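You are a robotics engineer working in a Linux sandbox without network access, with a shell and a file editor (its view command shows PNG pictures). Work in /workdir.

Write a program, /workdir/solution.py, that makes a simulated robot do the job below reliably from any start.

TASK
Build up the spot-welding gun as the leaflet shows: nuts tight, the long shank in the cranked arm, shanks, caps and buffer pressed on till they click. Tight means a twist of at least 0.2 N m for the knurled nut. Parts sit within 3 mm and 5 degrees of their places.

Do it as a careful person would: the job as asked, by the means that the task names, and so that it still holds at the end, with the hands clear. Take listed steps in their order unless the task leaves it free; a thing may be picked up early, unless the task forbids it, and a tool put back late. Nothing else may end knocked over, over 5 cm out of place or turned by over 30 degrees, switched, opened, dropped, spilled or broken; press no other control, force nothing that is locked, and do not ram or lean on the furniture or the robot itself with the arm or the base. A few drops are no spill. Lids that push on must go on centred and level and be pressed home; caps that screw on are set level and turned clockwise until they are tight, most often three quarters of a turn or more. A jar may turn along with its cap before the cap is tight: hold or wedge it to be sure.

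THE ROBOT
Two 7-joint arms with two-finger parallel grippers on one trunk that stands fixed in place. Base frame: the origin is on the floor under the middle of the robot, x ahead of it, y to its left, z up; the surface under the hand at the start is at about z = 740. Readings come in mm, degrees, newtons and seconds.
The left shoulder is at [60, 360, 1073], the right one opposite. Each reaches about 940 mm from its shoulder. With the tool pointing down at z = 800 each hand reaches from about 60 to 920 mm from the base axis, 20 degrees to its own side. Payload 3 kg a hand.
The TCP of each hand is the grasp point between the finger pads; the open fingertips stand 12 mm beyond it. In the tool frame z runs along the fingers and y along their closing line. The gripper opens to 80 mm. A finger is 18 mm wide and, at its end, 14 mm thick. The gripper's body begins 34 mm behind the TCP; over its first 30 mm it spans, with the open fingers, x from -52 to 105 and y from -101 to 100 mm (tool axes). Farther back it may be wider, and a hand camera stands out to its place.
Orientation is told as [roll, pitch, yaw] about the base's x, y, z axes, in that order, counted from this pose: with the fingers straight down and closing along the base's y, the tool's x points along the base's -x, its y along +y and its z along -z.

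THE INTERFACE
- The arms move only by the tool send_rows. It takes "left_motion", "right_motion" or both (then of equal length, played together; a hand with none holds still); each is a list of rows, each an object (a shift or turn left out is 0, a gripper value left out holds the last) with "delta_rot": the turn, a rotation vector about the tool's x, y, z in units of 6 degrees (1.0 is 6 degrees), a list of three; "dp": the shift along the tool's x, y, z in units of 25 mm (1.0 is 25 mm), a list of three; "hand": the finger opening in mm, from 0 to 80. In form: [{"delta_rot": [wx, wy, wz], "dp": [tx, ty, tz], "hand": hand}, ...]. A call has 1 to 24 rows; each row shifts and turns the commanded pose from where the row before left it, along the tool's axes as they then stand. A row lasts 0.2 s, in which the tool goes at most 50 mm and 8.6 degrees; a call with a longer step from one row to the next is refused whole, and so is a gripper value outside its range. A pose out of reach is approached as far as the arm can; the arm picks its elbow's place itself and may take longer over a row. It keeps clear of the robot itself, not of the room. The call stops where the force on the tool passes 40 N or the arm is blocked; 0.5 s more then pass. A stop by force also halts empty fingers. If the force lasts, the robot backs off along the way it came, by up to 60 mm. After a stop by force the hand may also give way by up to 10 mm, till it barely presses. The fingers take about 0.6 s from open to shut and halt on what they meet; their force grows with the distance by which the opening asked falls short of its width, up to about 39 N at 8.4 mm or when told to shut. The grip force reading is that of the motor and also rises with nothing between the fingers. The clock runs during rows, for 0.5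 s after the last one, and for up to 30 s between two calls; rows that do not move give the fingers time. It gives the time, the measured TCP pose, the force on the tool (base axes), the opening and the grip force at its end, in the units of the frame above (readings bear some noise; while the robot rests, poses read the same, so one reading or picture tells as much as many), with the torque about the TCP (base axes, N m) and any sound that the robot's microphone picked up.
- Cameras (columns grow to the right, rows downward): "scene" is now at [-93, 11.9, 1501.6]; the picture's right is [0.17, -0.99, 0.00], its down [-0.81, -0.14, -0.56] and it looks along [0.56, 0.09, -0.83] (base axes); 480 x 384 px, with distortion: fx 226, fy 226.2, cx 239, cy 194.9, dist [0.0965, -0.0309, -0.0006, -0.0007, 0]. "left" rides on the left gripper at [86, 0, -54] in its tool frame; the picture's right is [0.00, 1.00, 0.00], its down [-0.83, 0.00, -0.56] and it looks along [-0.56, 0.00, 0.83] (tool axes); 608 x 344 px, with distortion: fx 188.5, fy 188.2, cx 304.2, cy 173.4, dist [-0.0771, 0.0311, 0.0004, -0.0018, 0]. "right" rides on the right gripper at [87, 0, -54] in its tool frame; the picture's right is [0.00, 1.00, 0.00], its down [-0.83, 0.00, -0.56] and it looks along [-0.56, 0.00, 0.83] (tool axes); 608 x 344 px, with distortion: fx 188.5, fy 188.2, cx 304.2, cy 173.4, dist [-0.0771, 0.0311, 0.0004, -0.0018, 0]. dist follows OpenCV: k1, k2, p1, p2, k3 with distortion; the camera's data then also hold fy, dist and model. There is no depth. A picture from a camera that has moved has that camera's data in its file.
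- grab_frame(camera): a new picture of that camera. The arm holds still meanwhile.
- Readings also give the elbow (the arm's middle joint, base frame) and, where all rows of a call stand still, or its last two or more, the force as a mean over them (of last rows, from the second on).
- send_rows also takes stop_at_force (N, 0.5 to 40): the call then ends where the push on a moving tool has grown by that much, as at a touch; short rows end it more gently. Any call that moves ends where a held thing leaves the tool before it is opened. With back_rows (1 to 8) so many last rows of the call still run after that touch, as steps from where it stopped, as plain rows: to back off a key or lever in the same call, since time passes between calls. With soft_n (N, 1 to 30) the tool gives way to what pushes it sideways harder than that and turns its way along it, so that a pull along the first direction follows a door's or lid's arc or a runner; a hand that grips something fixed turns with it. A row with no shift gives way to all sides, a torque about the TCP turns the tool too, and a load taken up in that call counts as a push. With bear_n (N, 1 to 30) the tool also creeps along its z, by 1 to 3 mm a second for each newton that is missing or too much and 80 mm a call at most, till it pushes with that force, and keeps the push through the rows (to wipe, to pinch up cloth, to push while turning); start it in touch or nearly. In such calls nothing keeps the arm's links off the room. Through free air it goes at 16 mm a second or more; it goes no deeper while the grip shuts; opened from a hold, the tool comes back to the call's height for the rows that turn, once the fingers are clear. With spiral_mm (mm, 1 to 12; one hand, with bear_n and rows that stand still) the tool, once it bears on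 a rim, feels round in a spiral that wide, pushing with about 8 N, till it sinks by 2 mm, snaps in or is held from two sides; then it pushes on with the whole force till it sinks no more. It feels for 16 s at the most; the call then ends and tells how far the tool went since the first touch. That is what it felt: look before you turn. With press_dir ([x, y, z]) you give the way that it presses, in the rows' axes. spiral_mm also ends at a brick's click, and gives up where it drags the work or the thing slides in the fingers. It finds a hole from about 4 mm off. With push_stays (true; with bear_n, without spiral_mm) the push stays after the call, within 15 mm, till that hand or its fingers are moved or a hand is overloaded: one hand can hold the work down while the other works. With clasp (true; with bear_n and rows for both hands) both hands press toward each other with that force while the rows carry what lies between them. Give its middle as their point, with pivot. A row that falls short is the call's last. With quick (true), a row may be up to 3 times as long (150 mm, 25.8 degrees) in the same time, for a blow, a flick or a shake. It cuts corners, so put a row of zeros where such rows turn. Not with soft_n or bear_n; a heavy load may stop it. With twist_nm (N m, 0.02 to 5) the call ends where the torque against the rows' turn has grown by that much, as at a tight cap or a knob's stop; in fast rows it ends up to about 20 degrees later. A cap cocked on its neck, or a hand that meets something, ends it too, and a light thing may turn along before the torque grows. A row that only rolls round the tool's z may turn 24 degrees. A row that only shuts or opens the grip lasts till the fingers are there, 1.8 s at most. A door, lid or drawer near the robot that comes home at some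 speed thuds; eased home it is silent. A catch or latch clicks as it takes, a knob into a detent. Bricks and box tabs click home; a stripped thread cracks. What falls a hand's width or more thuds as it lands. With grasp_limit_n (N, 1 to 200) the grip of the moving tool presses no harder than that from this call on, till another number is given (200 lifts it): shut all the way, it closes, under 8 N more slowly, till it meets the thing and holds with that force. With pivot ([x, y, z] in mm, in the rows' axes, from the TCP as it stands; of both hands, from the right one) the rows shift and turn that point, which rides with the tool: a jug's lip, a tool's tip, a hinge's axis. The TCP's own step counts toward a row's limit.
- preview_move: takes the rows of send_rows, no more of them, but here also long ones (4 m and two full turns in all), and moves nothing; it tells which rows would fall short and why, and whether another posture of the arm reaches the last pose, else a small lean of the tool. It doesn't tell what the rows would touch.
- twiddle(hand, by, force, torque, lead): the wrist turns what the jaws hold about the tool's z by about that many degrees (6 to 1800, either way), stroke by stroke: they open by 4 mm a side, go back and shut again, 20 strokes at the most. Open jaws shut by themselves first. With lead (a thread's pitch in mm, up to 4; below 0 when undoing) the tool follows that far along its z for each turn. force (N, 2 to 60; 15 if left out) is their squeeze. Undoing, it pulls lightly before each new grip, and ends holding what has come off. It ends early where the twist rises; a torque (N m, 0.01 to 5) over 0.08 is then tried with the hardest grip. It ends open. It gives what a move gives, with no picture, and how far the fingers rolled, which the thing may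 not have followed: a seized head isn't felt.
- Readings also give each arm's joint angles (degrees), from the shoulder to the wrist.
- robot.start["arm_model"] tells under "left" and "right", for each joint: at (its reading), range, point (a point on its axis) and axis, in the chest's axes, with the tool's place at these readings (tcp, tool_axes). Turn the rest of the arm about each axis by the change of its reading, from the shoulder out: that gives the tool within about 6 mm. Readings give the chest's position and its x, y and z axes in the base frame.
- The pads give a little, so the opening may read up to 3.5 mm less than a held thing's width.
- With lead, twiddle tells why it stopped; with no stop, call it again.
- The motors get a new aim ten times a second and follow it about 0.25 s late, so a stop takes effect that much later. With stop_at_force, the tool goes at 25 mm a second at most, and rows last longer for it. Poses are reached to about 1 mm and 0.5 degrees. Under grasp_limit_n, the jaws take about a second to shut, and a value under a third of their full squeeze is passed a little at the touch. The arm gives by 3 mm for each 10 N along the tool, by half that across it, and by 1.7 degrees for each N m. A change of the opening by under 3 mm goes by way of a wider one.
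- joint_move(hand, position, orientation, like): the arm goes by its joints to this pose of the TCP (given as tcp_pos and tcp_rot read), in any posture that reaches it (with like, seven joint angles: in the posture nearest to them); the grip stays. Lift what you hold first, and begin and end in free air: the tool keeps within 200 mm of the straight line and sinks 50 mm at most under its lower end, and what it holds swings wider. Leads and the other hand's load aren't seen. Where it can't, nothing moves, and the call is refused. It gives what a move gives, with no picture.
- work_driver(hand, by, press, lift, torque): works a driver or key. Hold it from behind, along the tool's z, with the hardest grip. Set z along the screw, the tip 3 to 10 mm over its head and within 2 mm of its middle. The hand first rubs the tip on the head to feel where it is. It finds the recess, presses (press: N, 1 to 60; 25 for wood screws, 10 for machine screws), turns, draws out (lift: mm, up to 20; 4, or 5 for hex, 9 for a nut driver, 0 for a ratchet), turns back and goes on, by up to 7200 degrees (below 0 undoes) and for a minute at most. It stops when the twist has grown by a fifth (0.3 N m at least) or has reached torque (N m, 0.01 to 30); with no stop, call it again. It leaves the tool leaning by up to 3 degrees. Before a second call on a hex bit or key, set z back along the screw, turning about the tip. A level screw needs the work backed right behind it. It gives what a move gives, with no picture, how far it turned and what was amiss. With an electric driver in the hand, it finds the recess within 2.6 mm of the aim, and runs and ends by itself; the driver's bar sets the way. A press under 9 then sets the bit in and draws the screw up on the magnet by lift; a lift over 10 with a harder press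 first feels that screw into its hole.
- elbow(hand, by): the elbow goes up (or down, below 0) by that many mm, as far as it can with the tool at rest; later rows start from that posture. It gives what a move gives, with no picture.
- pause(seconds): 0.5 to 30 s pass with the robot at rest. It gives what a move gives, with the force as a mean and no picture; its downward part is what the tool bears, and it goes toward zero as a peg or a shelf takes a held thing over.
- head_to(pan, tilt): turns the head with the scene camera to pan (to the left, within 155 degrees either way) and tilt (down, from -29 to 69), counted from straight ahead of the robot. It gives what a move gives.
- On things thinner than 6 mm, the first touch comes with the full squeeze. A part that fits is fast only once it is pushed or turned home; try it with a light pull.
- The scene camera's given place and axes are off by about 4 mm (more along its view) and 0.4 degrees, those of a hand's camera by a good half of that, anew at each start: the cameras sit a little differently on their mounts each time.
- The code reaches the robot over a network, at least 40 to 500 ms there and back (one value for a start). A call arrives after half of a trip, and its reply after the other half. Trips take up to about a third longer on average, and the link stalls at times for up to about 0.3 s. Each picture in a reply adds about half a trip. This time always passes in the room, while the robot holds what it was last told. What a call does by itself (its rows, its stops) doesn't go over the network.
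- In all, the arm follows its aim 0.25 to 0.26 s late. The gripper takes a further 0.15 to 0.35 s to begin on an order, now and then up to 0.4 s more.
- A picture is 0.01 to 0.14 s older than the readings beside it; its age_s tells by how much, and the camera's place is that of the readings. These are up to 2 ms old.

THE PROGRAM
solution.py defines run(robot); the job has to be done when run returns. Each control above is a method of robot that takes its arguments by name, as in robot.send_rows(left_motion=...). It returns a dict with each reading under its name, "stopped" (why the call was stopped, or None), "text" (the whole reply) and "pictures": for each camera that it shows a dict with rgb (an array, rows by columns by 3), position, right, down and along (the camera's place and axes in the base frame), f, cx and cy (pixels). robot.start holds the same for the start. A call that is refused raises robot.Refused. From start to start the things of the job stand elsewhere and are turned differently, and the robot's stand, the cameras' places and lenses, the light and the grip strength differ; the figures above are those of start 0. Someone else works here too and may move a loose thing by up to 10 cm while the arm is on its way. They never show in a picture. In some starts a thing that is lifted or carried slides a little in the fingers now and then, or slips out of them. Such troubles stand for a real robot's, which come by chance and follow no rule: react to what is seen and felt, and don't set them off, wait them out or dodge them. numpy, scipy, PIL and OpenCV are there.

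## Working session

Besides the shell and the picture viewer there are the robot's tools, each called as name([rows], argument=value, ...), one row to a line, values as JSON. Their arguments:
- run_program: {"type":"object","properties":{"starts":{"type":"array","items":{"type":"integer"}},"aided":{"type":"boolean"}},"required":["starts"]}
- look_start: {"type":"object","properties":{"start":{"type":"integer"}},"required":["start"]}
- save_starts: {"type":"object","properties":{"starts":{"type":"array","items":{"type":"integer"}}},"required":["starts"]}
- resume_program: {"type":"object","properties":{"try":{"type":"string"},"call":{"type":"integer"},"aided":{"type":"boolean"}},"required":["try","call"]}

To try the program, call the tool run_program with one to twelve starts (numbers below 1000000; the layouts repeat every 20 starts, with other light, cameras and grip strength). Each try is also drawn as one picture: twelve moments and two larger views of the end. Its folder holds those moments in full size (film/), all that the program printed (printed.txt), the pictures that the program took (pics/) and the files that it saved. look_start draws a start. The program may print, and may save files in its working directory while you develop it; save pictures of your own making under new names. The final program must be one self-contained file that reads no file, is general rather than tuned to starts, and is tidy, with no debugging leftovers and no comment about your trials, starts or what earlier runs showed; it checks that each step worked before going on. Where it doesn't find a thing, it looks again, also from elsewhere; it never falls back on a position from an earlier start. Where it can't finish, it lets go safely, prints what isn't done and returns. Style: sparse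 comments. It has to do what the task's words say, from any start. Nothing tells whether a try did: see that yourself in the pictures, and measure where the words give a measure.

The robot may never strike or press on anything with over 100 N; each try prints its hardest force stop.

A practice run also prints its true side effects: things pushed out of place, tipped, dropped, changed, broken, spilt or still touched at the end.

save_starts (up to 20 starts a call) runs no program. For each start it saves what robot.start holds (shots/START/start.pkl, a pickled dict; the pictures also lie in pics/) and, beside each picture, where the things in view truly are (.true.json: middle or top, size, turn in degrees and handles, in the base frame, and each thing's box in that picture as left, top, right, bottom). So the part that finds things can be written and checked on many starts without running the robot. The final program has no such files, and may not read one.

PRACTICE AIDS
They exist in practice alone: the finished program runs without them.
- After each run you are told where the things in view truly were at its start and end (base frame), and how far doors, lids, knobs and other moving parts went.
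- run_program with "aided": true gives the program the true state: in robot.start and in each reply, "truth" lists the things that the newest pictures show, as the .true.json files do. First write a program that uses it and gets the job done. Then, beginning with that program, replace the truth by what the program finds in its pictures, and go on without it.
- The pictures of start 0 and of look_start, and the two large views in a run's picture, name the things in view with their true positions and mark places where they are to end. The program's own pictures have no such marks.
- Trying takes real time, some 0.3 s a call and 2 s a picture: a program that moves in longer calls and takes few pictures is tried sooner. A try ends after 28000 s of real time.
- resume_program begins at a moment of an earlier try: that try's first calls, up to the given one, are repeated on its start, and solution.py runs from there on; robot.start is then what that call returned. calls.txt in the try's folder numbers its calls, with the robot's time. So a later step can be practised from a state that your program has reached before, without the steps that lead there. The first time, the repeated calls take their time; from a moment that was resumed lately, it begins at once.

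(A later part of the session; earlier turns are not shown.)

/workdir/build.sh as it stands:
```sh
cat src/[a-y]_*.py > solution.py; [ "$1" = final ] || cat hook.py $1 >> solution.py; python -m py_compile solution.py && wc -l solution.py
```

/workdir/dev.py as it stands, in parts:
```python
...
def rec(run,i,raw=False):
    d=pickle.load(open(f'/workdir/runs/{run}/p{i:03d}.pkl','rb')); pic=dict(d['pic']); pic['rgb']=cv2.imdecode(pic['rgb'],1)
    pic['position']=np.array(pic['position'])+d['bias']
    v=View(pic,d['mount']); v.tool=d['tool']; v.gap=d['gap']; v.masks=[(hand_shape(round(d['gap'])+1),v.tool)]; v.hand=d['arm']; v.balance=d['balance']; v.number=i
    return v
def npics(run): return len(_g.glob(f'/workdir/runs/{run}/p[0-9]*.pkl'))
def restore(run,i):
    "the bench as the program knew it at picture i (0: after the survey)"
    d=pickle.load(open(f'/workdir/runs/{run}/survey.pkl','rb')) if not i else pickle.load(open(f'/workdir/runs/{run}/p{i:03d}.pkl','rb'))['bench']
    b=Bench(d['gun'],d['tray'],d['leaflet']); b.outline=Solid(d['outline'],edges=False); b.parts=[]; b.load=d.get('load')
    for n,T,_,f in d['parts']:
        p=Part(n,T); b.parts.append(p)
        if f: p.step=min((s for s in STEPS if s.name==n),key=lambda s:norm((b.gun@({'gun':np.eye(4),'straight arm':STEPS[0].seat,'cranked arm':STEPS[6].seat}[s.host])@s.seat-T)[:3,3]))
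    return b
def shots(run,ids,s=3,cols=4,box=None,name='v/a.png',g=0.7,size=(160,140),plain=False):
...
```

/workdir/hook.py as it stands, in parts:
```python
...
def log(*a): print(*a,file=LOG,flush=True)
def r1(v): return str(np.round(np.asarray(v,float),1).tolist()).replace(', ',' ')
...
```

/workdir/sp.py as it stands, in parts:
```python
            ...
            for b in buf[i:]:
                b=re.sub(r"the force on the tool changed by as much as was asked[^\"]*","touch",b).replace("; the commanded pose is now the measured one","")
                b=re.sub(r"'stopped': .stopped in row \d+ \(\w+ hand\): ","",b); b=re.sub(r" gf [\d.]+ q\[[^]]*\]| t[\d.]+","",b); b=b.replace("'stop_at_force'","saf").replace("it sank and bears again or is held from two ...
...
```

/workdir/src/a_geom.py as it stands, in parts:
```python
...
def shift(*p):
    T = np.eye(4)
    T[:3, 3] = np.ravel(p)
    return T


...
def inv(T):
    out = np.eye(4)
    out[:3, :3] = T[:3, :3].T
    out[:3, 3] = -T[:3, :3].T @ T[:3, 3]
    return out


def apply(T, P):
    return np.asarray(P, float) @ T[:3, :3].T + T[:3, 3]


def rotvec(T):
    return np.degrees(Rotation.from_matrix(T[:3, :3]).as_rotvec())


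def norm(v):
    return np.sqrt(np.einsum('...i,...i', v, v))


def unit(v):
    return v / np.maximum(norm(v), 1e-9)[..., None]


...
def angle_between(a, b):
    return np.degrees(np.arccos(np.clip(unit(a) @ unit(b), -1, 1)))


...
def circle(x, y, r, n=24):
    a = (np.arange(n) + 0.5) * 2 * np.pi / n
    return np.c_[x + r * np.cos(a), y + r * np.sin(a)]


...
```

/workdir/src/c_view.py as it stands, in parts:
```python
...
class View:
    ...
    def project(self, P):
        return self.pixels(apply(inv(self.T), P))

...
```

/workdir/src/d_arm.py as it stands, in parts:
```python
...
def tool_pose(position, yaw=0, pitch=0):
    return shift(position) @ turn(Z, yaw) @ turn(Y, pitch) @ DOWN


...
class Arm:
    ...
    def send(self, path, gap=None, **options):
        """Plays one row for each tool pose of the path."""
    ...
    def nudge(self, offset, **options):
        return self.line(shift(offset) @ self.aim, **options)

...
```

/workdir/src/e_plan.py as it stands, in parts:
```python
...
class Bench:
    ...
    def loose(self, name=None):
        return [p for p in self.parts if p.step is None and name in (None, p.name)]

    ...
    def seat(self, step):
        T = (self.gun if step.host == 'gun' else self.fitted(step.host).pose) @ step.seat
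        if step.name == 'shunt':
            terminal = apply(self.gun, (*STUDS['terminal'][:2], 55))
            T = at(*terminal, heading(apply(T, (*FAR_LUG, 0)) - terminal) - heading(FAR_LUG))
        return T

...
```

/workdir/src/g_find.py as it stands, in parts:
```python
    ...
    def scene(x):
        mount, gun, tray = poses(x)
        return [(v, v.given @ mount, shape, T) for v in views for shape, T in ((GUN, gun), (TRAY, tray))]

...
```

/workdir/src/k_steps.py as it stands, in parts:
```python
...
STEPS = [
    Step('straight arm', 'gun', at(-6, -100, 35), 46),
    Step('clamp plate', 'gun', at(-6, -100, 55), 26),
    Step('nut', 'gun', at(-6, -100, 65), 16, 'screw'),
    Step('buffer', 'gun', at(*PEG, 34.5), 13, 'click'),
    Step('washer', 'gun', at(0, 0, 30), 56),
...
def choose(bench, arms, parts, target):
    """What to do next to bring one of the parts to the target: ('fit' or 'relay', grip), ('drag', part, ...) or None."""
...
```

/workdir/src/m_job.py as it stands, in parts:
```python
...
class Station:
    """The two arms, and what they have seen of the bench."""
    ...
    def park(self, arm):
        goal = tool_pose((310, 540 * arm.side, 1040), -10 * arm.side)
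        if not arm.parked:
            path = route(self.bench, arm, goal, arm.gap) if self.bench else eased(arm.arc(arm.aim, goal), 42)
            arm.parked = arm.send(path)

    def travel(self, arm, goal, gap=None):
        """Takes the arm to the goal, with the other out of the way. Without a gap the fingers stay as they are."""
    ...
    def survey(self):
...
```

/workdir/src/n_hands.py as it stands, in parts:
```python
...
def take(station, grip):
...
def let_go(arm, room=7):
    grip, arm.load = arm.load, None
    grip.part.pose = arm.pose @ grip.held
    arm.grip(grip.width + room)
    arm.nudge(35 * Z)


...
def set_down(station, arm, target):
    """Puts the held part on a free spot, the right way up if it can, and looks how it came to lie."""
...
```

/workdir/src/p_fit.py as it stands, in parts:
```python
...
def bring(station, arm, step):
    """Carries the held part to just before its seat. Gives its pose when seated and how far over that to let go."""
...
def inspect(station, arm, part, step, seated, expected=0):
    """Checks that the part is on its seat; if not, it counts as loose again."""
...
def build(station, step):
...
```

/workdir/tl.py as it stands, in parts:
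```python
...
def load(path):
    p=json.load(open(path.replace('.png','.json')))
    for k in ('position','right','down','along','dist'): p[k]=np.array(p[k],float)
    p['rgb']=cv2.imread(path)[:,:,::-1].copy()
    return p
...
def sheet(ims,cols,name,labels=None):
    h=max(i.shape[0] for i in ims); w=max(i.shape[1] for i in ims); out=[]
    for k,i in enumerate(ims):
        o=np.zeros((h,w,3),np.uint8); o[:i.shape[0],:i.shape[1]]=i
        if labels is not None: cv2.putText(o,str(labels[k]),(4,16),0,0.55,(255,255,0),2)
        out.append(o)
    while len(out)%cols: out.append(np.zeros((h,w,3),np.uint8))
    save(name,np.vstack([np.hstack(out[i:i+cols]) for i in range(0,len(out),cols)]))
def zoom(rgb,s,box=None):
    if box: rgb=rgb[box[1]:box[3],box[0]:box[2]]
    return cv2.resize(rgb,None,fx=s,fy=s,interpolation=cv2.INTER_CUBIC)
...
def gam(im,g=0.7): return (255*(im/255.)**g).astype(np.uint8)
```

```bash
cd /workdir; python - <<'E'
from dev import *
def nuts(run,i):
    d=pickle.load(open(f'runs/{run}/p{i:03d}.pkl','rb')); b=restore(run,0)
    print(i,[(apply(inv(b.gun),t['centre']).round(0).tolist(),t.get('tilt')) for t in d['truth'] if 'nut' in t['name'] and 'centre' in t])
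for i in (101,102,103,104,106,107,108,112,118,122,126,127,128,129,130): nuts('012_start13',i)
print(restore('012_start18',0).gun[:3,3])
E
python lg.py 012_start13 12 v | cut -c1-220 | grep -A9 'take gap 24.0' | head -24;  python lg.py 012_start18 12 | cut -c1-220 | head -20
```

```text
101 [([159.0, -171.0, 7.0], 0), ([-8.0, -101.0, 72.0], 0), ([61.0, -1.0, 118.0], 0), ([479.0, -90.0, 7.0], 0), ([-2.0, -1.0, 78.0], 0)]
102 [([159.0, -171.0, 7.0], 0), ([-8.0, -101.0, 72.0], 0), ([57.0, -13.0, 121.0], 3), ([479.0, -90.0, 7.0], 0), ([-2.0, -1.0, 78.0], 0)]
103 [([159.0, -171.0, 7.0], 0), ([-8.0, -101.0, 72.0], 0), ([57.0, -13.0, 121.0], 3), ([479.0, -90.0, 7.0], 0), ([-2.0, -1.0, 78.0], 0)]
104 [([159.0, -171.0, 7.0], 0), ([-8.0, -101.0, 72.0], 0), ([57.0, -13.0, 121.0], 3), ([479.0, -90.0, 7.0], 0), ([-2.0, -1.0, 78.0], 0)]
106 [([159.0, -171.0, 7.0], 0), ([-8.0, -101.0, 72.0], 0), ([57.0, -13.0, 121.0], 3), ([479.0, -90.0, 7.0], 0), ([-2.0, -1.0, 78.0], 0)]
107 [([159.0, -171.0, 7.0], 0), ([-8.0, -101.0, 72.0], 0), ([57.0, -13.0, 121.0], 3), ([479.0, -90.0, 7.0], 0), ([-2.0, -1.0, 78.0], 0)]
108 [([159.0, -171.0, 7.0], 0), ([-8.0, -101.0, 72.0], 0), ([57.0, -13.0, 121.0], 3), ([479.0, -90.0, 7.0], 0), ([-2.0, -1.0, 78.0], 0)]
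112 [([159.0, -171.0, 7.0], 0), ([-8.0, -101.0, 72.0], 0), ([57.0, -13.0, 121.0], 3), ([479.0, -90.0, 7.0], 0), ([-2.0, -1.0, 78.0], 0)]
118 [([159.0, -171.0, 7.0], 0), ([-8.0, -101.0, 72.0], 0), ([57.0, -13.0, 121.0], 3), ([479.0, -90.0, 7.0], 0), ([-2.0, -1.0, 78.0], 0)]
122 [([159.0, -171.0, 7.0], 0), ([-8.0, -101.0, 72.0], 0), ([57.0, -13.0, 121.0], 3), ([479.0, -90.0, 7.0], 0), ([-2.0, -1.0, 78.0], 0)]
126 [([159.0, -171.0, 7.0], 0), ([-8.0, -101.0, 72.0], 0), ([57.0, -13.0, 121.0], 3), ([479.0, -90.0, 7.0], 0), ([-2.0, -1.0, 78.0], 0)]
127 [([159.0, -171.0, 7.0], 0), ([-8.0, -101.0, 72.0], 0), ([57.0, -13.0, 121.0], 3), ([479.0, -90.0, 7.0], 0), ([-2.0, -1.0, 78.0], 0)]
128 [([159.0, -171.0, 7.0], 0), ([-8.0, -101.0, 72.0], 0), ([57.0, -13.0, 121.0], 3), ([479.0, -90.0, 7.0], 0), ([-2.0, -1.0, 78.0], 0)]
129 [([159.0, -171.0, 7.0], 0), ([-8.0, -101.0, 72.0], 0), ([57.0, -13.0, 121.0], 3), ([479.0, -90.0, 7.0], 0), ([-2.0, -1.0, 78.0], 0)]
130 [([159.0, -171.0, 7.0], 0), ([-8.0, -101.0, 72.0], 0), ([57.0, -13.0, 121.0], 3), ([479.0, -90.0, 7.0], 0), ([-2.0, -1.0, 78.0], 0)]
[596.5  140.11 739.71]
STEP 12 nut t1280.3 pic93
 choose 0.3 fit L0/0 y-59 nut [383.9 -272.9 747.3] t0 <T[0.1 -0.1 -0.3] t0> 4s
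  approach p94 q0.77 off [0.7 0.4 -0.0] 0.0  <T[-0.7 -0.5 -0.3] t0>
  take p95 q0.79 off [0.8 -1.0 -0.1] 0.0  <T[-1.3 0.9 0.8] t0>
  take gap 24.2/25.2
 !travel failed left [595.2 76.5 865.6] [559.0 -36.9 849.4] stopped in row 10 (left hand): the held thing left the tool
 !bring failed gap 0.0
 !search nut [559.0 -36.9 775.0]
 !review 3 last p98 forgot [] found [] missing ['nut']
 !review 8 last p103 forgot [] found ['nut [475.2 -180.7 755.5] t0 <T[-0.2 0.7 -0.5] t0>'] missing []
 choose 2.2 fit R-10/0 y-255 nut [726.0 -31.4 747.0] t0 <T[0.0 -0.6 0.0] t0> 4s
  approach p104 q0.73 off [-0.2 0.3 -0.0] 0.0  <T[0.3 -0.9 0.1] t0>
  take p105 q0.57 off [0.2 0.1 0.0] 0.0  <T[-0.8 -1.0 1.0] t1>
  take gap 24.8/25.2
  register p106 [0.2 0.1 -0.2] 
  check_hold p106 q0.60 off [0.7 0.0 0.1] 0.0  <T[-1.7 0.2 0.5] t0>
  push calls 6 at [0.2 0.8 8.0] drop 0 pecks 1 spirals 0  pitch 10
  register p107 [0.1 -0.0 0.3] 
  tighten right 2158 280 280 188* 10*#-0.12 9
  seen [108] h0.9 q0.77  <T[-0.4 -0.1 1.0] t0>
```

```bash
cd /workdir; python - <<'E'
from dev import *
run='012_start13'; b=restore(run,0); ims=[]
for i in (101,102,103,104,105,106,107,108):
    v=rec(run,i); P=apply(b.gun,(57,-13,121)); c=v.project(apply(b.gun,(57,-13,95))); lo=np.clip(c-(80,80),0,v.size-(160,160)).astype(int)
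    im=gam(zoom(np.clip(v.img,0,255).astype(np.uint8),2,[*lo,*(lo+160)])); p=(v.project(P)-lo)*2; cv2.circle(im,tuple(p.astype(int)),30,(255,0,255),1); ims.append(im)
sheet(ims,4,'v/a.png',list(range(101,109)))
d=pickle.load(open(f'runs/{run}/p103.pkl','rb'))
for t in d['truth']:
    if 'centre' in t and norm(apply(inv(b.gun),t['centre'])[:2])<120: print(t['name'],apply(inv(b.gun),t['centre']).round(0),t.get('tilt'),t.get('yaw'))
E
```

```text
black clamp plate [  -8. -101.   60.] 0 -90.0
thrust washer [-2. -1. 33.] 1 -67.0
cranked moving arm [-79.  43.  51.] 3 -102.0
large pivot bush [-2. -1. 49.] 2 -54.0
spacer sleeve [61. -1. 45.] 0 119.0
green side plate [30. -1. 66.] 1 -90.0
small link bush [18. 58. 54.] 7 -13.0
link pin [19. 58. 63.] 10 -142.0
knurled nut [  -8. -101.   72.] 0 -160.0
knurled nut [ 57. -13. 121.] 3 119.0
knurled nut [-2. -1. 78.] 0 -155.0
rubber buffer [-46.  66.  46.] 0 169.0
```

View /workdir/v/a.png

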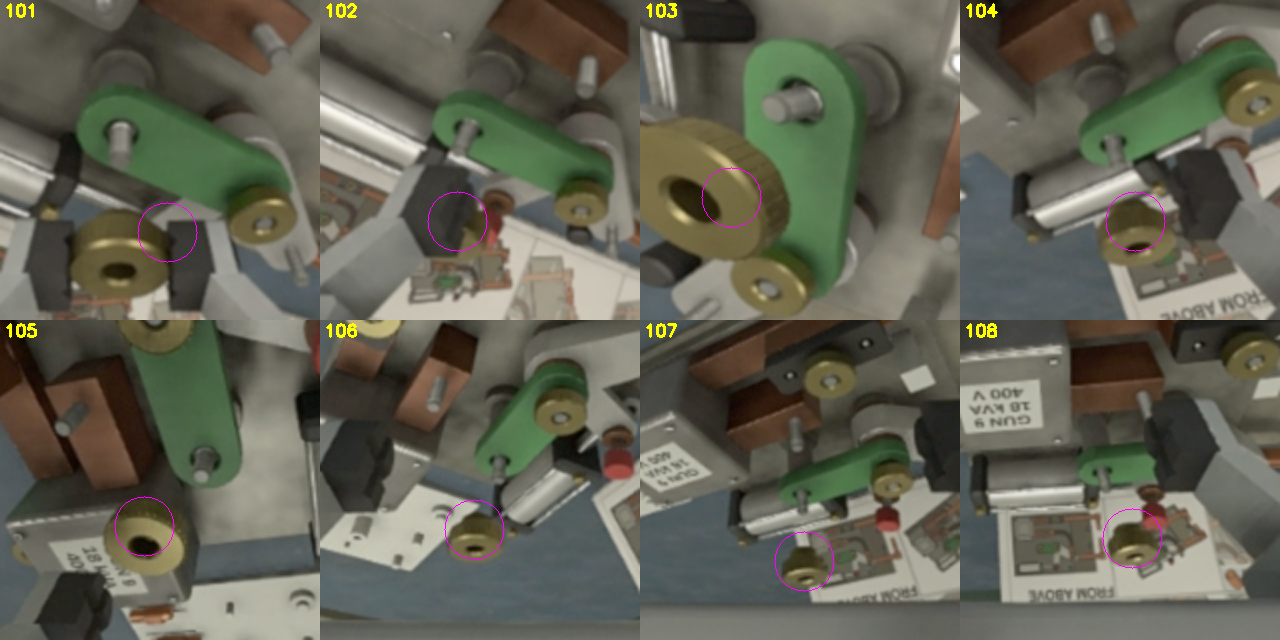

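```bash
cd /workdir; python - <<'E'
from dev import *
import glob
for run in sorted(glob.glob('runs/012*')):
    run=run.split('/')[1]; b=restore(run,0); first=last=None
    for i in range(1,npics(run)+1):
        d=pickle.load(open(f'runs/{run}/p{i:03d}.pkl','rb'))
        n=[apply(inv(b.gun),t['centre']).round(0).astype(int).tolist() for t in d['truth'] if 'nut' in t['name'] and 'centre' in t]
        if len(n)==5: last=(i,n); first=first or (i,n)
    print(run,'\n  ',first,'\n  ',last)
d=pickle.load(open(f'runs/012_start13/p101.pkl','rb'))
print([t['name'] for t in d['truth']]); print([t for t in d['truth'] if 'nut' in t['name']][2])
E
```

```text
012_start12 
   (1, [[-155, -225, 7], [186, 131, 7], [265, -206, 7], [343, -251, 7], [361, -168, 7]]) 
   (145, [[-8, -100, 72], [186, 131, 7], [265, -206, 7], [343, -251, 7], [361, -168, 7]])
012_start13 
   (1, [[159, -171, 7], [84, -244, 7], [320, -181, 7], [479, -90, 7], [269, -189, 7]]) 
   (155, [[32, -28, 32], [-8, -101, 72], [57, -11, 121], [72, 22, 29], [-2, -1, 78]])
012_start14 
   (1, [[-18, -163, 6], [192, -215, 6], [186, -166, 6], [464, -205, 6], [499, -152, 6]]) 
   (91, [[-18, -163, 6], [-7, -100, 71], [-1, 0, 77], [63, 0, 77], [37, -54, 66]])
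012_start15 
   (1, [[117, -183, 7], [159, -271, 7], [476, -207, 7], [28, -259, 7], [316, -178, 7]]) 
   (59, [[-6, -100, 72], [159, -271, 7], [476, -207, 7], [28, -259, 7], [316, -178, 7]])
012_start16 
   (1, [[190, -38, 6], [111, -246, 6], [411, -177, 6], [327, -217, 6], [330, 141, 6]]) 
   (44, [[190, -38, 6], [-7, -99, 71], [411, -177, 6], [327, -217, 6], [330, 141, 6]])
012_start17 
   (1, [[217, -188, 8], [100, -193, 8], [190, -26, 8], [78, 121, 8], [454, -139, 8]]) 
   (136, [[0, 0, 79], [-6, -100, 73], [-59, 34, 68], [64, 1, 79], [38, -54, 68]])
012_start18 
   (1, [[215, -237, 7], [172, 130, 7], [70, -221, 7], [67, -132, 8], [413, -212, 7]]) 
   (141, [[0, 0, 78], [64, 0, 78], [-6, -101, 72], [67, -132, 8], [320, -121, 15]])
012_start19 
   (1, [[-123, -185, 7], [188, -182, 7], [138, -177, 7], [489, -52, 7], [342, -183, 7]]) 
   (92, [[-6, -101, 72], [188, -182, 7], [138, -177, 7], [489, -52, 7], [342, -183, 7]])
['straight copper arm', 'black clamp plate', 'thrust washer', 'cranked moving arm', 'large pivot bush', 'spacer sleeve', 'green side plate', 'small link bush', 'link pin', 'braided copper shunt', 'knurled nut', 'knurled nut', 'knurled nut', 'knurled nut', 'knurled nut', 'rubber buffer']
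{'name': 'knurled nut', 'centre': [646.0, 27.0, 858.0], 'size': [26.0, 25.0, 15.0], 'yaw': -177.0, 'tilt': 0, 'foot_top_z': [850.0, 865.0]}
```

```bash
cd /workdir; python - <<'E'
from dev import *
run='012_start13'; b=restore(run,0)
for i in (78,84,88,92,95,98,100,101,102,126,140,155):
    d=pickle.load(open(f'runs/{run}/p{i:03d}.pkl','rb'))
    print(i,[(t['name'].split()[-1],apply(inv(b.gun),t['centre']).round(0).astype(int).tolist(),t.get('tilt'),t.get('yaw')) for t in d['truth'] if 'centre' in t and any(w in t['name'] for w in('crank','pin','small','green'))])
E
python lg.py 012_start13 8,9,10,11 | cut -c1-200; grep -h -o "'heard': '[^']*'" runs/012*/log.txt | sort | uniq -c; grep -n heard runs/012_start13/log.txt | cut -c1-100,180-400
```

```text
78 [('arm', [-85, 28, 55], 0, -90.0), ('plate', [9, -166, 5], 0, -90.0), ('bush', [204, -186, 7], 0, -83.0), ('pin', [473, 77, 19], 0, -146.0)]
84 [('arm', [-85, 28, 55], 1, -90.0), ('plate', [9, -166, 5], 0, -90.0), ('bush', [6, 61, 52], 1, -24.0), ('pin', [5, 66, 103], 1, -116.0)]
88 [('arm', [-85, 28, 55], 1, -91.0), ('plate', [9, -224, 5], 0, -90.0), ('bush', [6, 61, 52], 1, -15.0), ('pin', [6, 61, 52], 1, -117.0)]
92 [('arm', [-85, 28, 55], 1, -91.0), ('plate', [28, -1, 113], 0, -90.0), ('bush', [6, 61, 52], 1, -15.0), ('pin', [6, 61, 52], 1, -117.0)]
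95 [('arm', [-85, 28, 55], 0, -91.0), ('plate', [30, -1, 65], 0, -90.0), ('bush', [6, 61, 52], 0, -15.0), ('pin', [6, 61, 52], 0, -116.0)]
98 [('arm', [-85, 28, 55], 0, -91.0), ('plate', [30, -1, 65], 0, -90.0), ('bush', [6, 61, 52], 0, -15.0), ('pin', [6, 61, 52], 0, -116.0)]
100 [('arm', [-85, 28, 55], 0, -91.0), ('plate', [30, -1, 65], 0, -90.0), ('bush', [6, 61, 52], 0, -15.0), ('pin', [6, 61, 52], 0, -116.0)]
101 [('arm', [-86, 27, 55], 0, -90.0), ('plate', [30, -1, 65], 0, -90.0), ('bush', [5, 61, 52], 0, -15.0), ('pin', [5, 61, 52], 0, -116.0)]
102 [('arm', [-79, 43, 51], 3, -102.0), ('plate', [30, -1, 66], 1, -90.0), ('bush', [18, 58, 54], 7, -13.0), ('pin', [19, 58, 63], 10, -142.0)]
126 [('arm', [-79, 43, 51], 3, -102.0), ('plate', [30, -1, 66], 1, -90.0), ('bush', [18, 58, 54], 7, -13.0), ('pin', [19, 58, 63], 10, -142.0)]
140 [('arm', [-79, 43, 51], 3, -102.0), ('plate', [30, -1, 66], 1, -90.0), ('bush', [18, 58, 54], 7, -13.0), ('pin', [19, 58, 63], 10, -142.0)]
155 [('arm', [-79, 42, 51], 3, -101.0), ('plate', [30, -1, 66], 1, -90.0), ('bush', [16, 59, 55], 15, -8.0), ('pin', [13, 59, 63], 18, -134.0)]
STEP 8 small bush t890.7 pic77
 choose 1.6 fit L0/0 y-90 small bush [461.8 -117.1 747.0] t0 1s
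  approach p78 q0.83 off [0.1 -0.3 -0.0] 0.0  <T[-0.9 1.4 0.0] t0>
  take p79 q0.70 off [0.1 -1.0 0.0] 0.0  <T[-0.8 2.0 -0.0] t0>
  take gap 18.6/20.0
  register p80 [-0.2 0.1 0.1] host [-0.4 0.9 35.0] -0.2
  check_hold p80 q0.65 off [-0.1 0.1 -0.0] 0.0  <T[-1.1 1.8 0.3] t0>
  push calls 5 at [0.1 -0.3 3.0] drop 3 pecks 1 spirals 0  pitch 0
  seen [81] h-0.3 q0.92  <T[-1.5 1.5 0.2] t1>
STEP 9 pin t936.0 pic81
 choose 2.5 fit R-18/0 y0 pin [724.3 -386.6 759.2] t0 <T[-0.3 1.6 -0.2] t0> 0s
  approach p82 q0.83 off [0.6 -0.1 -0.0] 0.0  <T[-0.9 1.7 -0.1] t0>
  take p83 q0.77 off [-0.1 -0.6 -0.0] 0.0  <T[-1.4 1.9 -0.1] t1>
  take gap 16.8/18.0
  register p84 [0.1 -0.3 -0.0] host [-1.1 0.8 35.0] -0.2
  check_hold p84 q0.37 off [0.2 -0.0 0.1] 0.0  <T[-1.6 1.3 -0.3] t1>
 !hold True [-1.4 -0.1 0.5] [-0.1 -3.8 0.0]  <T[-2.7 0.6 -0.2] t1>
  push calls 13 at [-0.5 0.7 2.0] drop 1 pecks 1 spirals 0  pitch 15
  seen [85] h2.0 q0.82  <T[-1.3 0.8 2.2] t1>
STEP 10 side plate t986.5 pic85
 choose 7.5 drag [-60.0 0.0] 7s
  approach p86 q0.92 off [0.5 0.5 -0.0] 0.4  <T[-0.8 1.4 -0.3] t0 y-1>
 !search side plate [421.8 77.6 745.3]
 !review 3 last p89 forgot [] found ['side plate [423.6 77.6 744.8] t0 <T[-0.6 1.4 0.2] t0 y-0>'] missing []
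 choose 0.4 fit L0/0 y-89 side plate [423.6 77.6 744.8] t0 <T[-0.6 1.4 0.2] t0 y-0> 0s
  approach p90 q0.89 off [0.1 0.1 0.0] -0.0  <T[-0.7 1.3 0.2] t0 y-0>
  take p91 q0.77 off [0.1 -0.3 0.2] -0.2  <T[0.1 1.4 -0.0] t0 y-0>
  take gap 31.7/32.0
  register p92 [0.2 0.1 -0.0] 
  check_hold p92 q0.84 off [0.1 0.1 0.1] 0.1  <T[-0.9 1.3 -0.1] t0 y-0>
  push calls 16 at [0.0 -0.3 0.3] drop 0 pecks 3 spirals 0  pitch 0
  seen [93] h0.2 q0.84  <T[-0.5 1.8 0.3] t0 y-0>
STEP 11 nut t1073.0 pic93
 choose 0.2 fit L0/0 y-59 nut [458.4 -182.9 747.8] t0 <T[-0.4 1.9 -0.8] t0> 3s
  approach p94 q0.82 off [0.9 -0.5 -0.1] 0.0  <T[-1.2 2.4 -0.7] t0>
  take p95 q0.79 off [0.2 -0.2 -0.1] 0.0  <T[-1.5 2.4 0.4] t1>
  take gap 25.2/25.2
  register p96 [-0.1 -0.4 0.1] 
  check_hold p96 q0.79 off [0.0 -0.0 -0.1] 0.0  <T[-1.8 2.8 -0.2] t1>
  push calls 6 at [0.4 0.8 8.4] drop 0 pecks 1 spirals 0  pitch 0
  register p97 [-0.1 0.2 0.1] 
  tighten left 2159 280 280 189* 10*#-0.06 9
  seen [98] h1.4 q0.67  <T[-0.5 1.8 0.9] t0>
      5 'heard': 'pop'
      1 'heard': 'snap pop'
     13 'heard': 'snap'
      3 'heard': 'thud'
390:    [330] r 3 {'bear_n': 25 'spiral_mm': 3} t673.1 [711.0 134.3 790.5] r[0.1 -18.5 0.0] F[-0.4 0topped in row 3 (right hand): it sank and bears again or is held from two sides; the commanded pose is now the measured one' 'the right tool went since the first touch': '[3.0 0.2 -12.0]' 'heard': 'snap'}
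831:    [681] r 10  t1253.5 [558.5 41.8 857.7] r[0.5 -0.4 17.4] F[-0.7 0.6 0.0] M[-0.06 -0.02 -0.02]and): the held thing left the tool; the commanded pose is now the measured one' 'heard': 'pop'}
```

```bash
cd /workdir; grep -h heard runs/012*/log.txt | sed -E "s/ q\[[^]]*\]//; s/the force on the tool changed by as much as was asked[^\"]*/touch/; s/; the commanded pose is now the measured one//; s/'stopped': .stopped in row [0-9]+ \([a-z]+ hand\)://; s/it sank and bears again or is held from two sides/sank/" | cut -c1-230; grep -A8 '^    \[964\]' runs/012_start17/log.txt | cut -c1-200;  python - <<'E'
from dev import *
run='012_start17'; b=restore(run,0)
for i in (104,105,108,109,112,113,114,125,126,127,128,136):
    d=pickle.load(open(f'runs/{run}/p{i:03d}.pkl','rb'))
    print(i,[(t['name'],apply(inv(b.gun),t['centre']).round(0).astype(int).tolist(),t.get('tilt'),t.get('yaw')) for t in d['truth'] if 'centre' in t and any(w in t['name'] for w in('cap','shank','straight'))])
E
```

```text
    [285] l 3 {'bear_n': 25 'spiral_mm': 3} t508.7 [663.9 183.8 790.3] r[-0.1 17.7 -15.1] F[-0.5 -0.4 0.5] M[-0.03 0.01 -0.01] gap 16.9 gf 40.9 { sank' 'the left tool went since the first touch': '[-1.7 0.3 -10.5]' 'heard': 'snap'
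    [330] r 3 {'bear_n': 25 'spiral_mm': 3} t673.1 [711.0 134.3 790.5] r[0.1 -18.5 0.0] F[-0.4 0.3 0.9] M[0.0 0.0 0.01] gap 17.3 gf 31.7 { sank' 'the right tool went since the first touch': '[3.0 0.2 -12.0]' 'heard': 'snap'}
    [681] r 10  t1253.5 [558.5 41.8 857.7] r[0.5 -0.4 17.4] F[-0.7 0.6 0.0] M[-0.06 -0.02 -0.02] gap 0.2 gf 25.3 { the held thing left the tool' 'heard': 'pop'}
    [256] l 3 {'stop_at_force': 5} t447.4 [562.0 234.4 790.1] r[-0.1 0.0 -15.1] F[5.8 -0.8 -3.3] M[-0.03 0.01 0.02] gap 16.8 gf 38.7 { touch" 'heard': 'snap'}
    [308] r 3 {'bear_n': 25 'spiral_mm': 3} t599.0 [613.6 85.0 775.4] r[0.0 1.3 45.4] F[2.1 0.8 -2.3] M[-0.01 0.03 -0.01] gap 17.6 gf 20.0 { sank' 'the right tool went since the first touch': '[1.1 1.2 -25.0]' 'heard': 'snap'}
    [309] r 14 {'stop_at_force': 15} t602.6 [614.0 84.6 813.6] r[-0.1 1.2 45.4] F[-0.1 0.1 0.9] M[0.02 0.02 0.03] gap 17.6 gf 20.3 {'heard': 'pop'}
    [345] l 3 {'bear_n': 25 'spiral_mm': 3} t673.5 [614.3 83.5 786.7] r[0.0 -0.5 -30.1] F[-0.4 0.7 1.3] M[0.02 0.01 -0.02] gap 17.1 gf 19.8 { sank' 'the left tool went since the first touch': '[2.9 -1.1 -15.7]' 'heard': 'snap'}
    [275] r 4 {'stop_at_force': 5} t498.7 [663.0 134.2 789.8] r[0.2 -9.9 59.9] F[4.5 2.6 -0.5] M[0.0 0.02 -0.01] gap 16.9 gf 23.0 { touch" 'heard': 'snap'}
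    [292] r 9  t522.5 [593.8 88.7 862.6] r[0.2 0.4 45.1] F[-0.2 -0.2 -0.1] M[-0.02 0.01 -0.01] gap 0.0 gf 18.2 { the held thing left the tool' 'heard': 'thud'}
    [249] l 3 {'bear_n': 25 'spiral_mm': 3} t494.0 [612.9 184.0 788.6] r[-0.2 -10.6 -15.2] F[1.2 0.0 0.6] M[-0.04 0.02 -0.04] gap 17.0 gf 28.6 { sank' 'the left tool went since the first touch': '[1.1 -0.3 -12.4]' 'heard': 'snap'}
    [916] l 3 {'bear_n': 25 'spiral_mm': 3} t1755.8 [465.1 315.3 795.8] r[-0.1 -1.4 0.5] F[0.5 1.2 1.2] M[0.01 0.06 0.04] gap 14.9 gf 28.6 { sank' 'the left tool went since the first touch': '[-18.4 1.6 1.0]' 'heard': 'snap'}
    [940] l 3 {'stop_at_force': 5} t1797.3 [557.2 314.3 792.0] r[0.1 0.1 -1.6] F[2.4 2.0 -0.3] M[0.0 0.05 0.07] gap 15.1 gf 29.4 { touch" 'heard': 'snap'}
    [964] l 10 {'stop_at_force': 32} t1844.8 [477.6 316.0 793.9] r[-1.2 -3.7 1.8] F[32.5 -0.8 -9.6] M[-0.03 -0.25 0.08] gap 15.0 gf 29.2 {'heard': 'snap'}
    [965] l 2  t1847.1 [478.3 316.0 794.2] r[-1.2 -3.9 2.0] F[-0.3 1.3 -0.2] M[-0.03 0.04 0.02] gap 22.8 gf 0.1 {'heard': 'pop'}
    [1005] l 4 {'stop_at_force': 5} t1924.2 [483.8 314.1 793.0] r[0.0 10.0 -4.0] F[0.4 0.1 -0.9] M[0.01 0.01 -0.02] gap 14.9 gf 29.1 { touch" 'heard': 'pop'}
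    [1006] l 4 {'stop_at_force': 5} t1926.1 [482.4 315.2 793.2] r[0.0 10.0 -4.0] F[2.0 0.0 -0.5] M[0.02 -0.03 0.08] gap 14.9 gf 29.4 { touch" 'heard': 'snap'}
    [1007] l 3 {'stop_at_force': 5} t1927.7 [482.1 313.7 793.2] r[-0.1 10.0 -3.8] F[1.8 -2.6 -0.2] M[-0.06 0.01 0.15] gap 14.9 gf 28.7 { touch" 'heard': 'snap pop'}
    [1014] l 3  t1938.7 [482.6 334.0 783.4] r[0.1 31.9 74.9] F[0.8 2.5 -0.2] M[-0.02 -0.03 0.0] gap 2.2 gf 0.2 {'heard': 'pop'}
    [282] l 3 {'bear_n': 25 'spiral_mm': 3} t617.9 [663.8 184.1 789.2] r[0.2 -0.6 -15.1] F[0.1 -0.1 1.7] M[0.01 -0.02 0.01] gap 17.3 gf 33.3 { sank' 'the left tool went since the first touch': '[2.8 0.0 -12.3]' 'heard': 'snap'}
    [790] l 3  t1629.0 [309.5 270.3 791.3] r[0.1 24.8 -34.3] F[-0.7 0.2 -0.8] M[-0.03 -0.01 -0.01] gap 26.0 gf 0.1 {'heard': 'thud'}
    [791] l 1  t1630.3 [309.8 269.7 810.2] r[0.1 24.9 -34.3] F[0.7 0.6 0.0] M[-0.05 0.0 -0.01] gap 26.0 gf 0.0 {'heard': 'thud'}
    [272] r 3 {'bear_n': 25 'spiral_mm': 3} t512.8 [712.4 134.3 790.5] r[0.0 -18.4 -0.2] F[0.0 0.1 1.1] M[0.06 -0.04 0.04] gap 17.2 gf 32.9 { sank' 'the right tool went since the first touch': '[0.6 -0.3 -9.7]' 'heard': 'snap'}
    [964] l 10 {'stop_at_force': 32} t1844.8 [477.6 316.0 793.9] r[-1.2 -3.7 1.8] F[32.5 -0.8 -9.6] M[-0.03 -0.25 0.08] gap 15.0 gf 29.2 q[5 15 1 154 2 7 6] {'heard': 'snap'}
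  push calls 6 at [-1.2 -2.1 1.1] drop 0 pecks 1 spirals 1 snap pitch 4
    [965] l 2  t1847.1 [478.3 316.0 794.2] r[-1.2 -3.9 2.0] F[-0.3 1.3 -0.2] M[-0.03 0.04 0.02] gap 22.8 gf 0.1 q[5 16 1 154 2 7 6] {'heard': 'pop'}
    [966] l 3  t1848.5 [467.3 314.2 828.6] r[-1.0 -2.5 1.5] F[0.3 -0.1 -0.1] M[0.01 0.02 0.0] gap 22.8 gf 0.0 q[5 8 1 156 2 14 6] 
    [967] pic 113 left
  seen [113] h-0.0 q0.06 
    [968] l 8  t1851.6 [503.2 343.6 851.5] r[0.1 0.0 53.8] F[0.7 -0.2 -0.8] M[0.01 0.01 0.03] gap 79.6 gf 0.0 q[10 8 -7 148 2 24 54] 
    [969] pic 114 left
    [970] l 17  t1856.4 [496.7 278.7 852.4] r[-0.3 0.3 -66.1] F[-0.7 -0.8 -0.9] M[-0.01 -0.02 0.01] gap 79.6 gf 0.0 q[2 8 8 148 -3 25 -53] 
104 [('straight copper arm', [-80, -100, 46], 0, -90.0)]
105 [('straight copper arm', [-80, -101, 46], 0, -89.0)]
108 [('straight copper arm', [-80, -101, 46], 0, -89.0)]
109 [('straight copper arm', [-80, -101, 46], 0, -89.0)]
112 [('straight copper arm', [-80, -101, 46], 0, -89.0)]
113 [('straight copper arm', [-80, -101, 46], 0, -89.0)]
114 [('straight copper arm', [-80, -101, 46], 0, -89.0)]
125 [('straight copper arm', [-80, -101, 46], 0, -89.0)]
126 [('straight copper arm', [-80, -101, 46], 0, -89.0)]
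127 [('straight copper arm', [-80, -101, 46], 0, -89.0)]
128 [('straight copper arm', [-80, -101, 46], 0, -89.0)]
136 [('straight copper arm', [-80, -101, 46], 0, -89.0)]
```

```bash
cd /workdir; python - <<'E'
from dev import *
print([t['name'] for t in json.load(open(_g.glob('shots/0/pics/*scene.true.json')[0]))['things']] if 0 else '')
import glob
f=glob.glob('shots/0/**/*scene*.true.json',recursive=True)[0]; d=json.load(open(f)); d=d['things'] if isinstance(d,dict) else d
print([t['name'] for t in d])
run='012_start17'; names=set()
for i in range(1,137):
    d=pickle.load(open(f'runs/{run}/p{i:03d}.pkl','rb')); names|={t['name'] for t in d['truth']}
print(names)
shots(run,[104,105,108,109,112,113,126,127],s=2,cols=4,size=(160,160),plain=True)
E
```

```text
['straight copper arm', 'black clamp plate', 'thrust washer', 'cranked moving arm', 'large pivot bush', 'spacer sleeve', 'green side plate', 'small link bush', 'link pin', 'braided copper shunt', 'knurled nut', 'knurled nut', 'knurled nut', 'knurled nut', 'knurled nut', 'rubber buffer']
{'knurled nut', 'thrust washer', 'cranked moving arm', 'short electrode shank', 'spacer sleeve', 'link pin', 'large pivot bush', 'green side plate', 'black clamp plate', 'straight copper arm', 'rubber buffer', 'small link bush', 'braided copper shunt'}
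```

View /workdir/v/a.png

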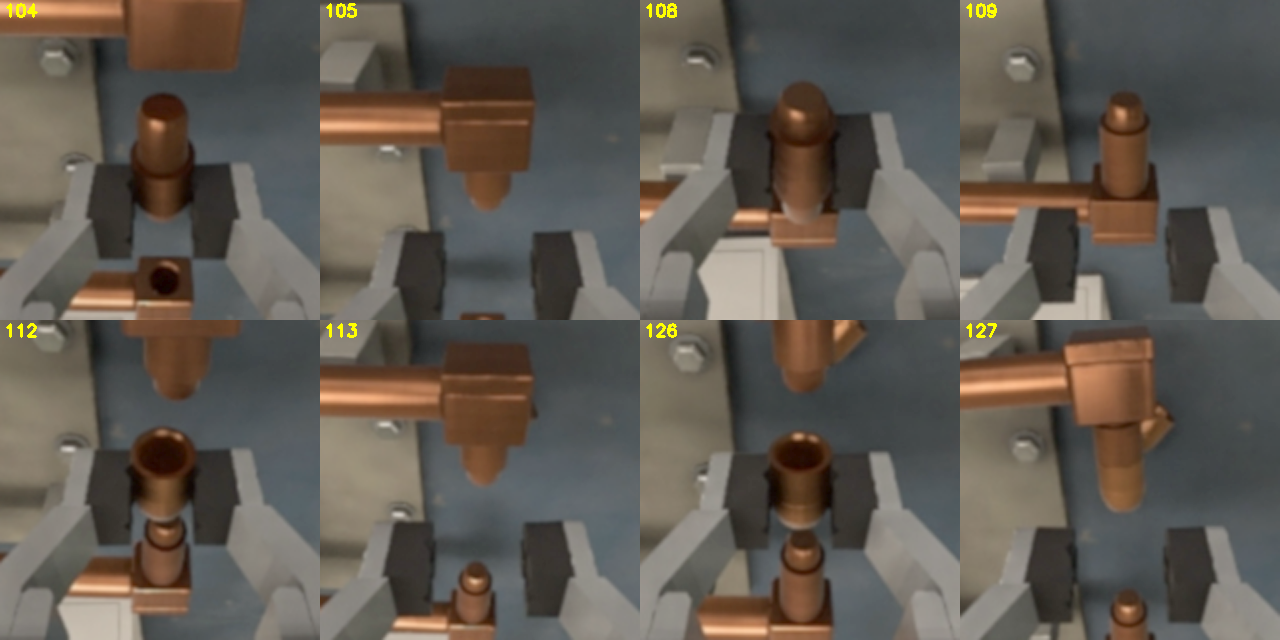

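```bash
cd /workdir; cat > x7.py <<'E'

def xl(*a): log('X',*a)
def hyst(st):
    arm=st.arms[0]; G=tool_pose((560,100,930),-30); st.travel(arm,G,30); base=arm.pose[:3,3].copy()
    for nm,ax in (('x',X),('y',Y),('z',Z)):
        out=[]
        for s in [1]*10+[-1]*10+[1,-1,1,-1]:
            arm.send([shift(0.4*s*ax)@arm.aim]); out.append('%s/%s'%(r1(arm.pose[:3,3]-base-(arm.aim-G)[:3,3]),r1(rotvec(arm.pose@inv(G)))))
        xl('hyst',nm,' '.join(out))
    for k in range(4):
        out=[]; arm.nudge((0,0,15)); arm.nudge((3*(k>1),3*(k>1),0)); arm.nudge((-3*(k>1),-3*(k>1),0))
        for j in range(5): arm.nudge((0,0,-3),step=2); out.append(r1(arm.pose[:3,3]-base-(arm.aim-G)[:3,3]))
        xl('descent',' '.join(out))
def probe(st,step,limit=None,side=False,null=True,tests=True):
    b=st.bench
    for _ in range(4):
        cost,action=choose(b,st.arms,b.loose(step.name),b.seat(step))
        if action[0]!='fit': xl('no direct',action[0]); return
        if take(st,action[1]): break
    arm=action[1].arm; part=arm.load.part
    if limit: arm.send([arm.aim]*2,grasp_limit_n=limit)
    pose,_=bring(st,arm,step)
    if pose is None: xl('bring failed'); set_down(st,arm,b.seat(step)); return
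    axis=pose[:3,2]; u=unit(np.cross(axis,Z)) if abs(axis[2])<.5 else X; w=np.cross(axis,u); B=np.array([u,w,axis]); held=arm.load.held
    arm.send([arm.aim]*3); F0=arm.force.copy(); M0=np.array(arm.reply[arm.name+'_moment']); arm.sounds=''
    def st8(tag):
        e=B@(arm.pose@held-pose)[:3,3]; F=B@(arm.force-F0); M=B@(arm.reply[arm.name+'_moment']-M0)
        xl(step.name,tag,'pos',r1(e),'cmd',r1(B@(arm.aim@held-pose)[:3,3]),'F',r1(F),'M',np.round(M*100).astype(int).tolist(),'gap',arm.gap,arm.reply.get('heard') or '',(arm.reply['stopped'] or '')[-90:-50]); return e,F
    def go(d):
        arm.send([shift(d)@arm.aim]*3); 
    e,F=st8('start'); xl('gf',arm.reply[arm.name+'_gripper_force'],'pitch',r1(angle_between(arm.pose[:3,2],-Z)))
    def press(tag,top):
        e,F=st8(tag); arm.sounds=''; after=0
        for k in range(45):
            lat=(0.08*F[:2]*(norm(F[:2])>1.2) if norm(F[:2])>1.2 else -0.4*e[:2]*(e[2]>step.slide)) if null else 0*F[:2]
            go(B.T@np.r_[lat,-(2 if e[2]>step.slide+3 else 1.5 if e[2]>5 and F[2]<2 else 0.7)]); e,F=st8(tag)
            after+='snap' in arm.sounds
            if F[2]>top or after>2 or e[2]<-8: break
        return e,F
    def relax():
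        e,F=st8('relax')
        for k in range(5):
            if norm(F)<1.5: break
            go(B.T@(0.12*F)); e,F=st8('relax')
        return e,F
    press('push',28); relax()
    if tests and 'snap' in arm.sounds:
        arm.sounds=''
        for k in range(14):
            go(0.6*(w if side else axis)); e,F=st8('side' if side else 'pull')
            if 'pop' in arm.sounds or norm(F)>22: break
        popped='pop' in arm.sounds; relax()
        if popped: press('again',28); relax()
    arm.sounds=''; let_go(arm); xl('released',arm.sounds)
    if limit: arm.send([arm.aim],grasp_limit_n=200)
    ok=inspect(st,arm,part,step,pose); xl('inspect',ok)
    part.step,part.pose=step,b.seat(step)
    return ok
def _run(robot):
    st=Station(robot); st.survey(); v=int(round(abs(robot.start['left_tcp_pos'][0]*10)))%4
    g=st.bench.gun[:3,3]; xl('variant',v,'gun',r1(g))
    for s in STEPS[:3]: build(st,s)
    if probe(st,STEPS[16],side=v%2==1,limit=12 if v>1 else None):
        probe(st,STEPS[18],side=v%2==1,limit=12 if v>1 else None)
    probe(st,STEPS[3],side=v%2==1)
    hyst(st)
    for a in st.arms: st.park(a)
E
python - <<'E'
import pickle
for k in range(20):
    s=pickle.load(open(f'/workdir/shots/{k}/start.pkl','rb')); print(k,int(round(abs(s['left_tcp_pos'][0]*10)))%4,end=' | ')
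E
sh build.sh x7.py
```

```text
0 2 | 1 3 | 2 3 | 3 2 | 4 2 | 5 1 | 6 0 | 7 3 | 8 3 | 9 3 | 10 2 | 11 3 | 12 2 | 13 0 | 14 3 | 15 1 | 16 2 | 17 0 | 18 1 | 19 0 | 2129 solution.py
```

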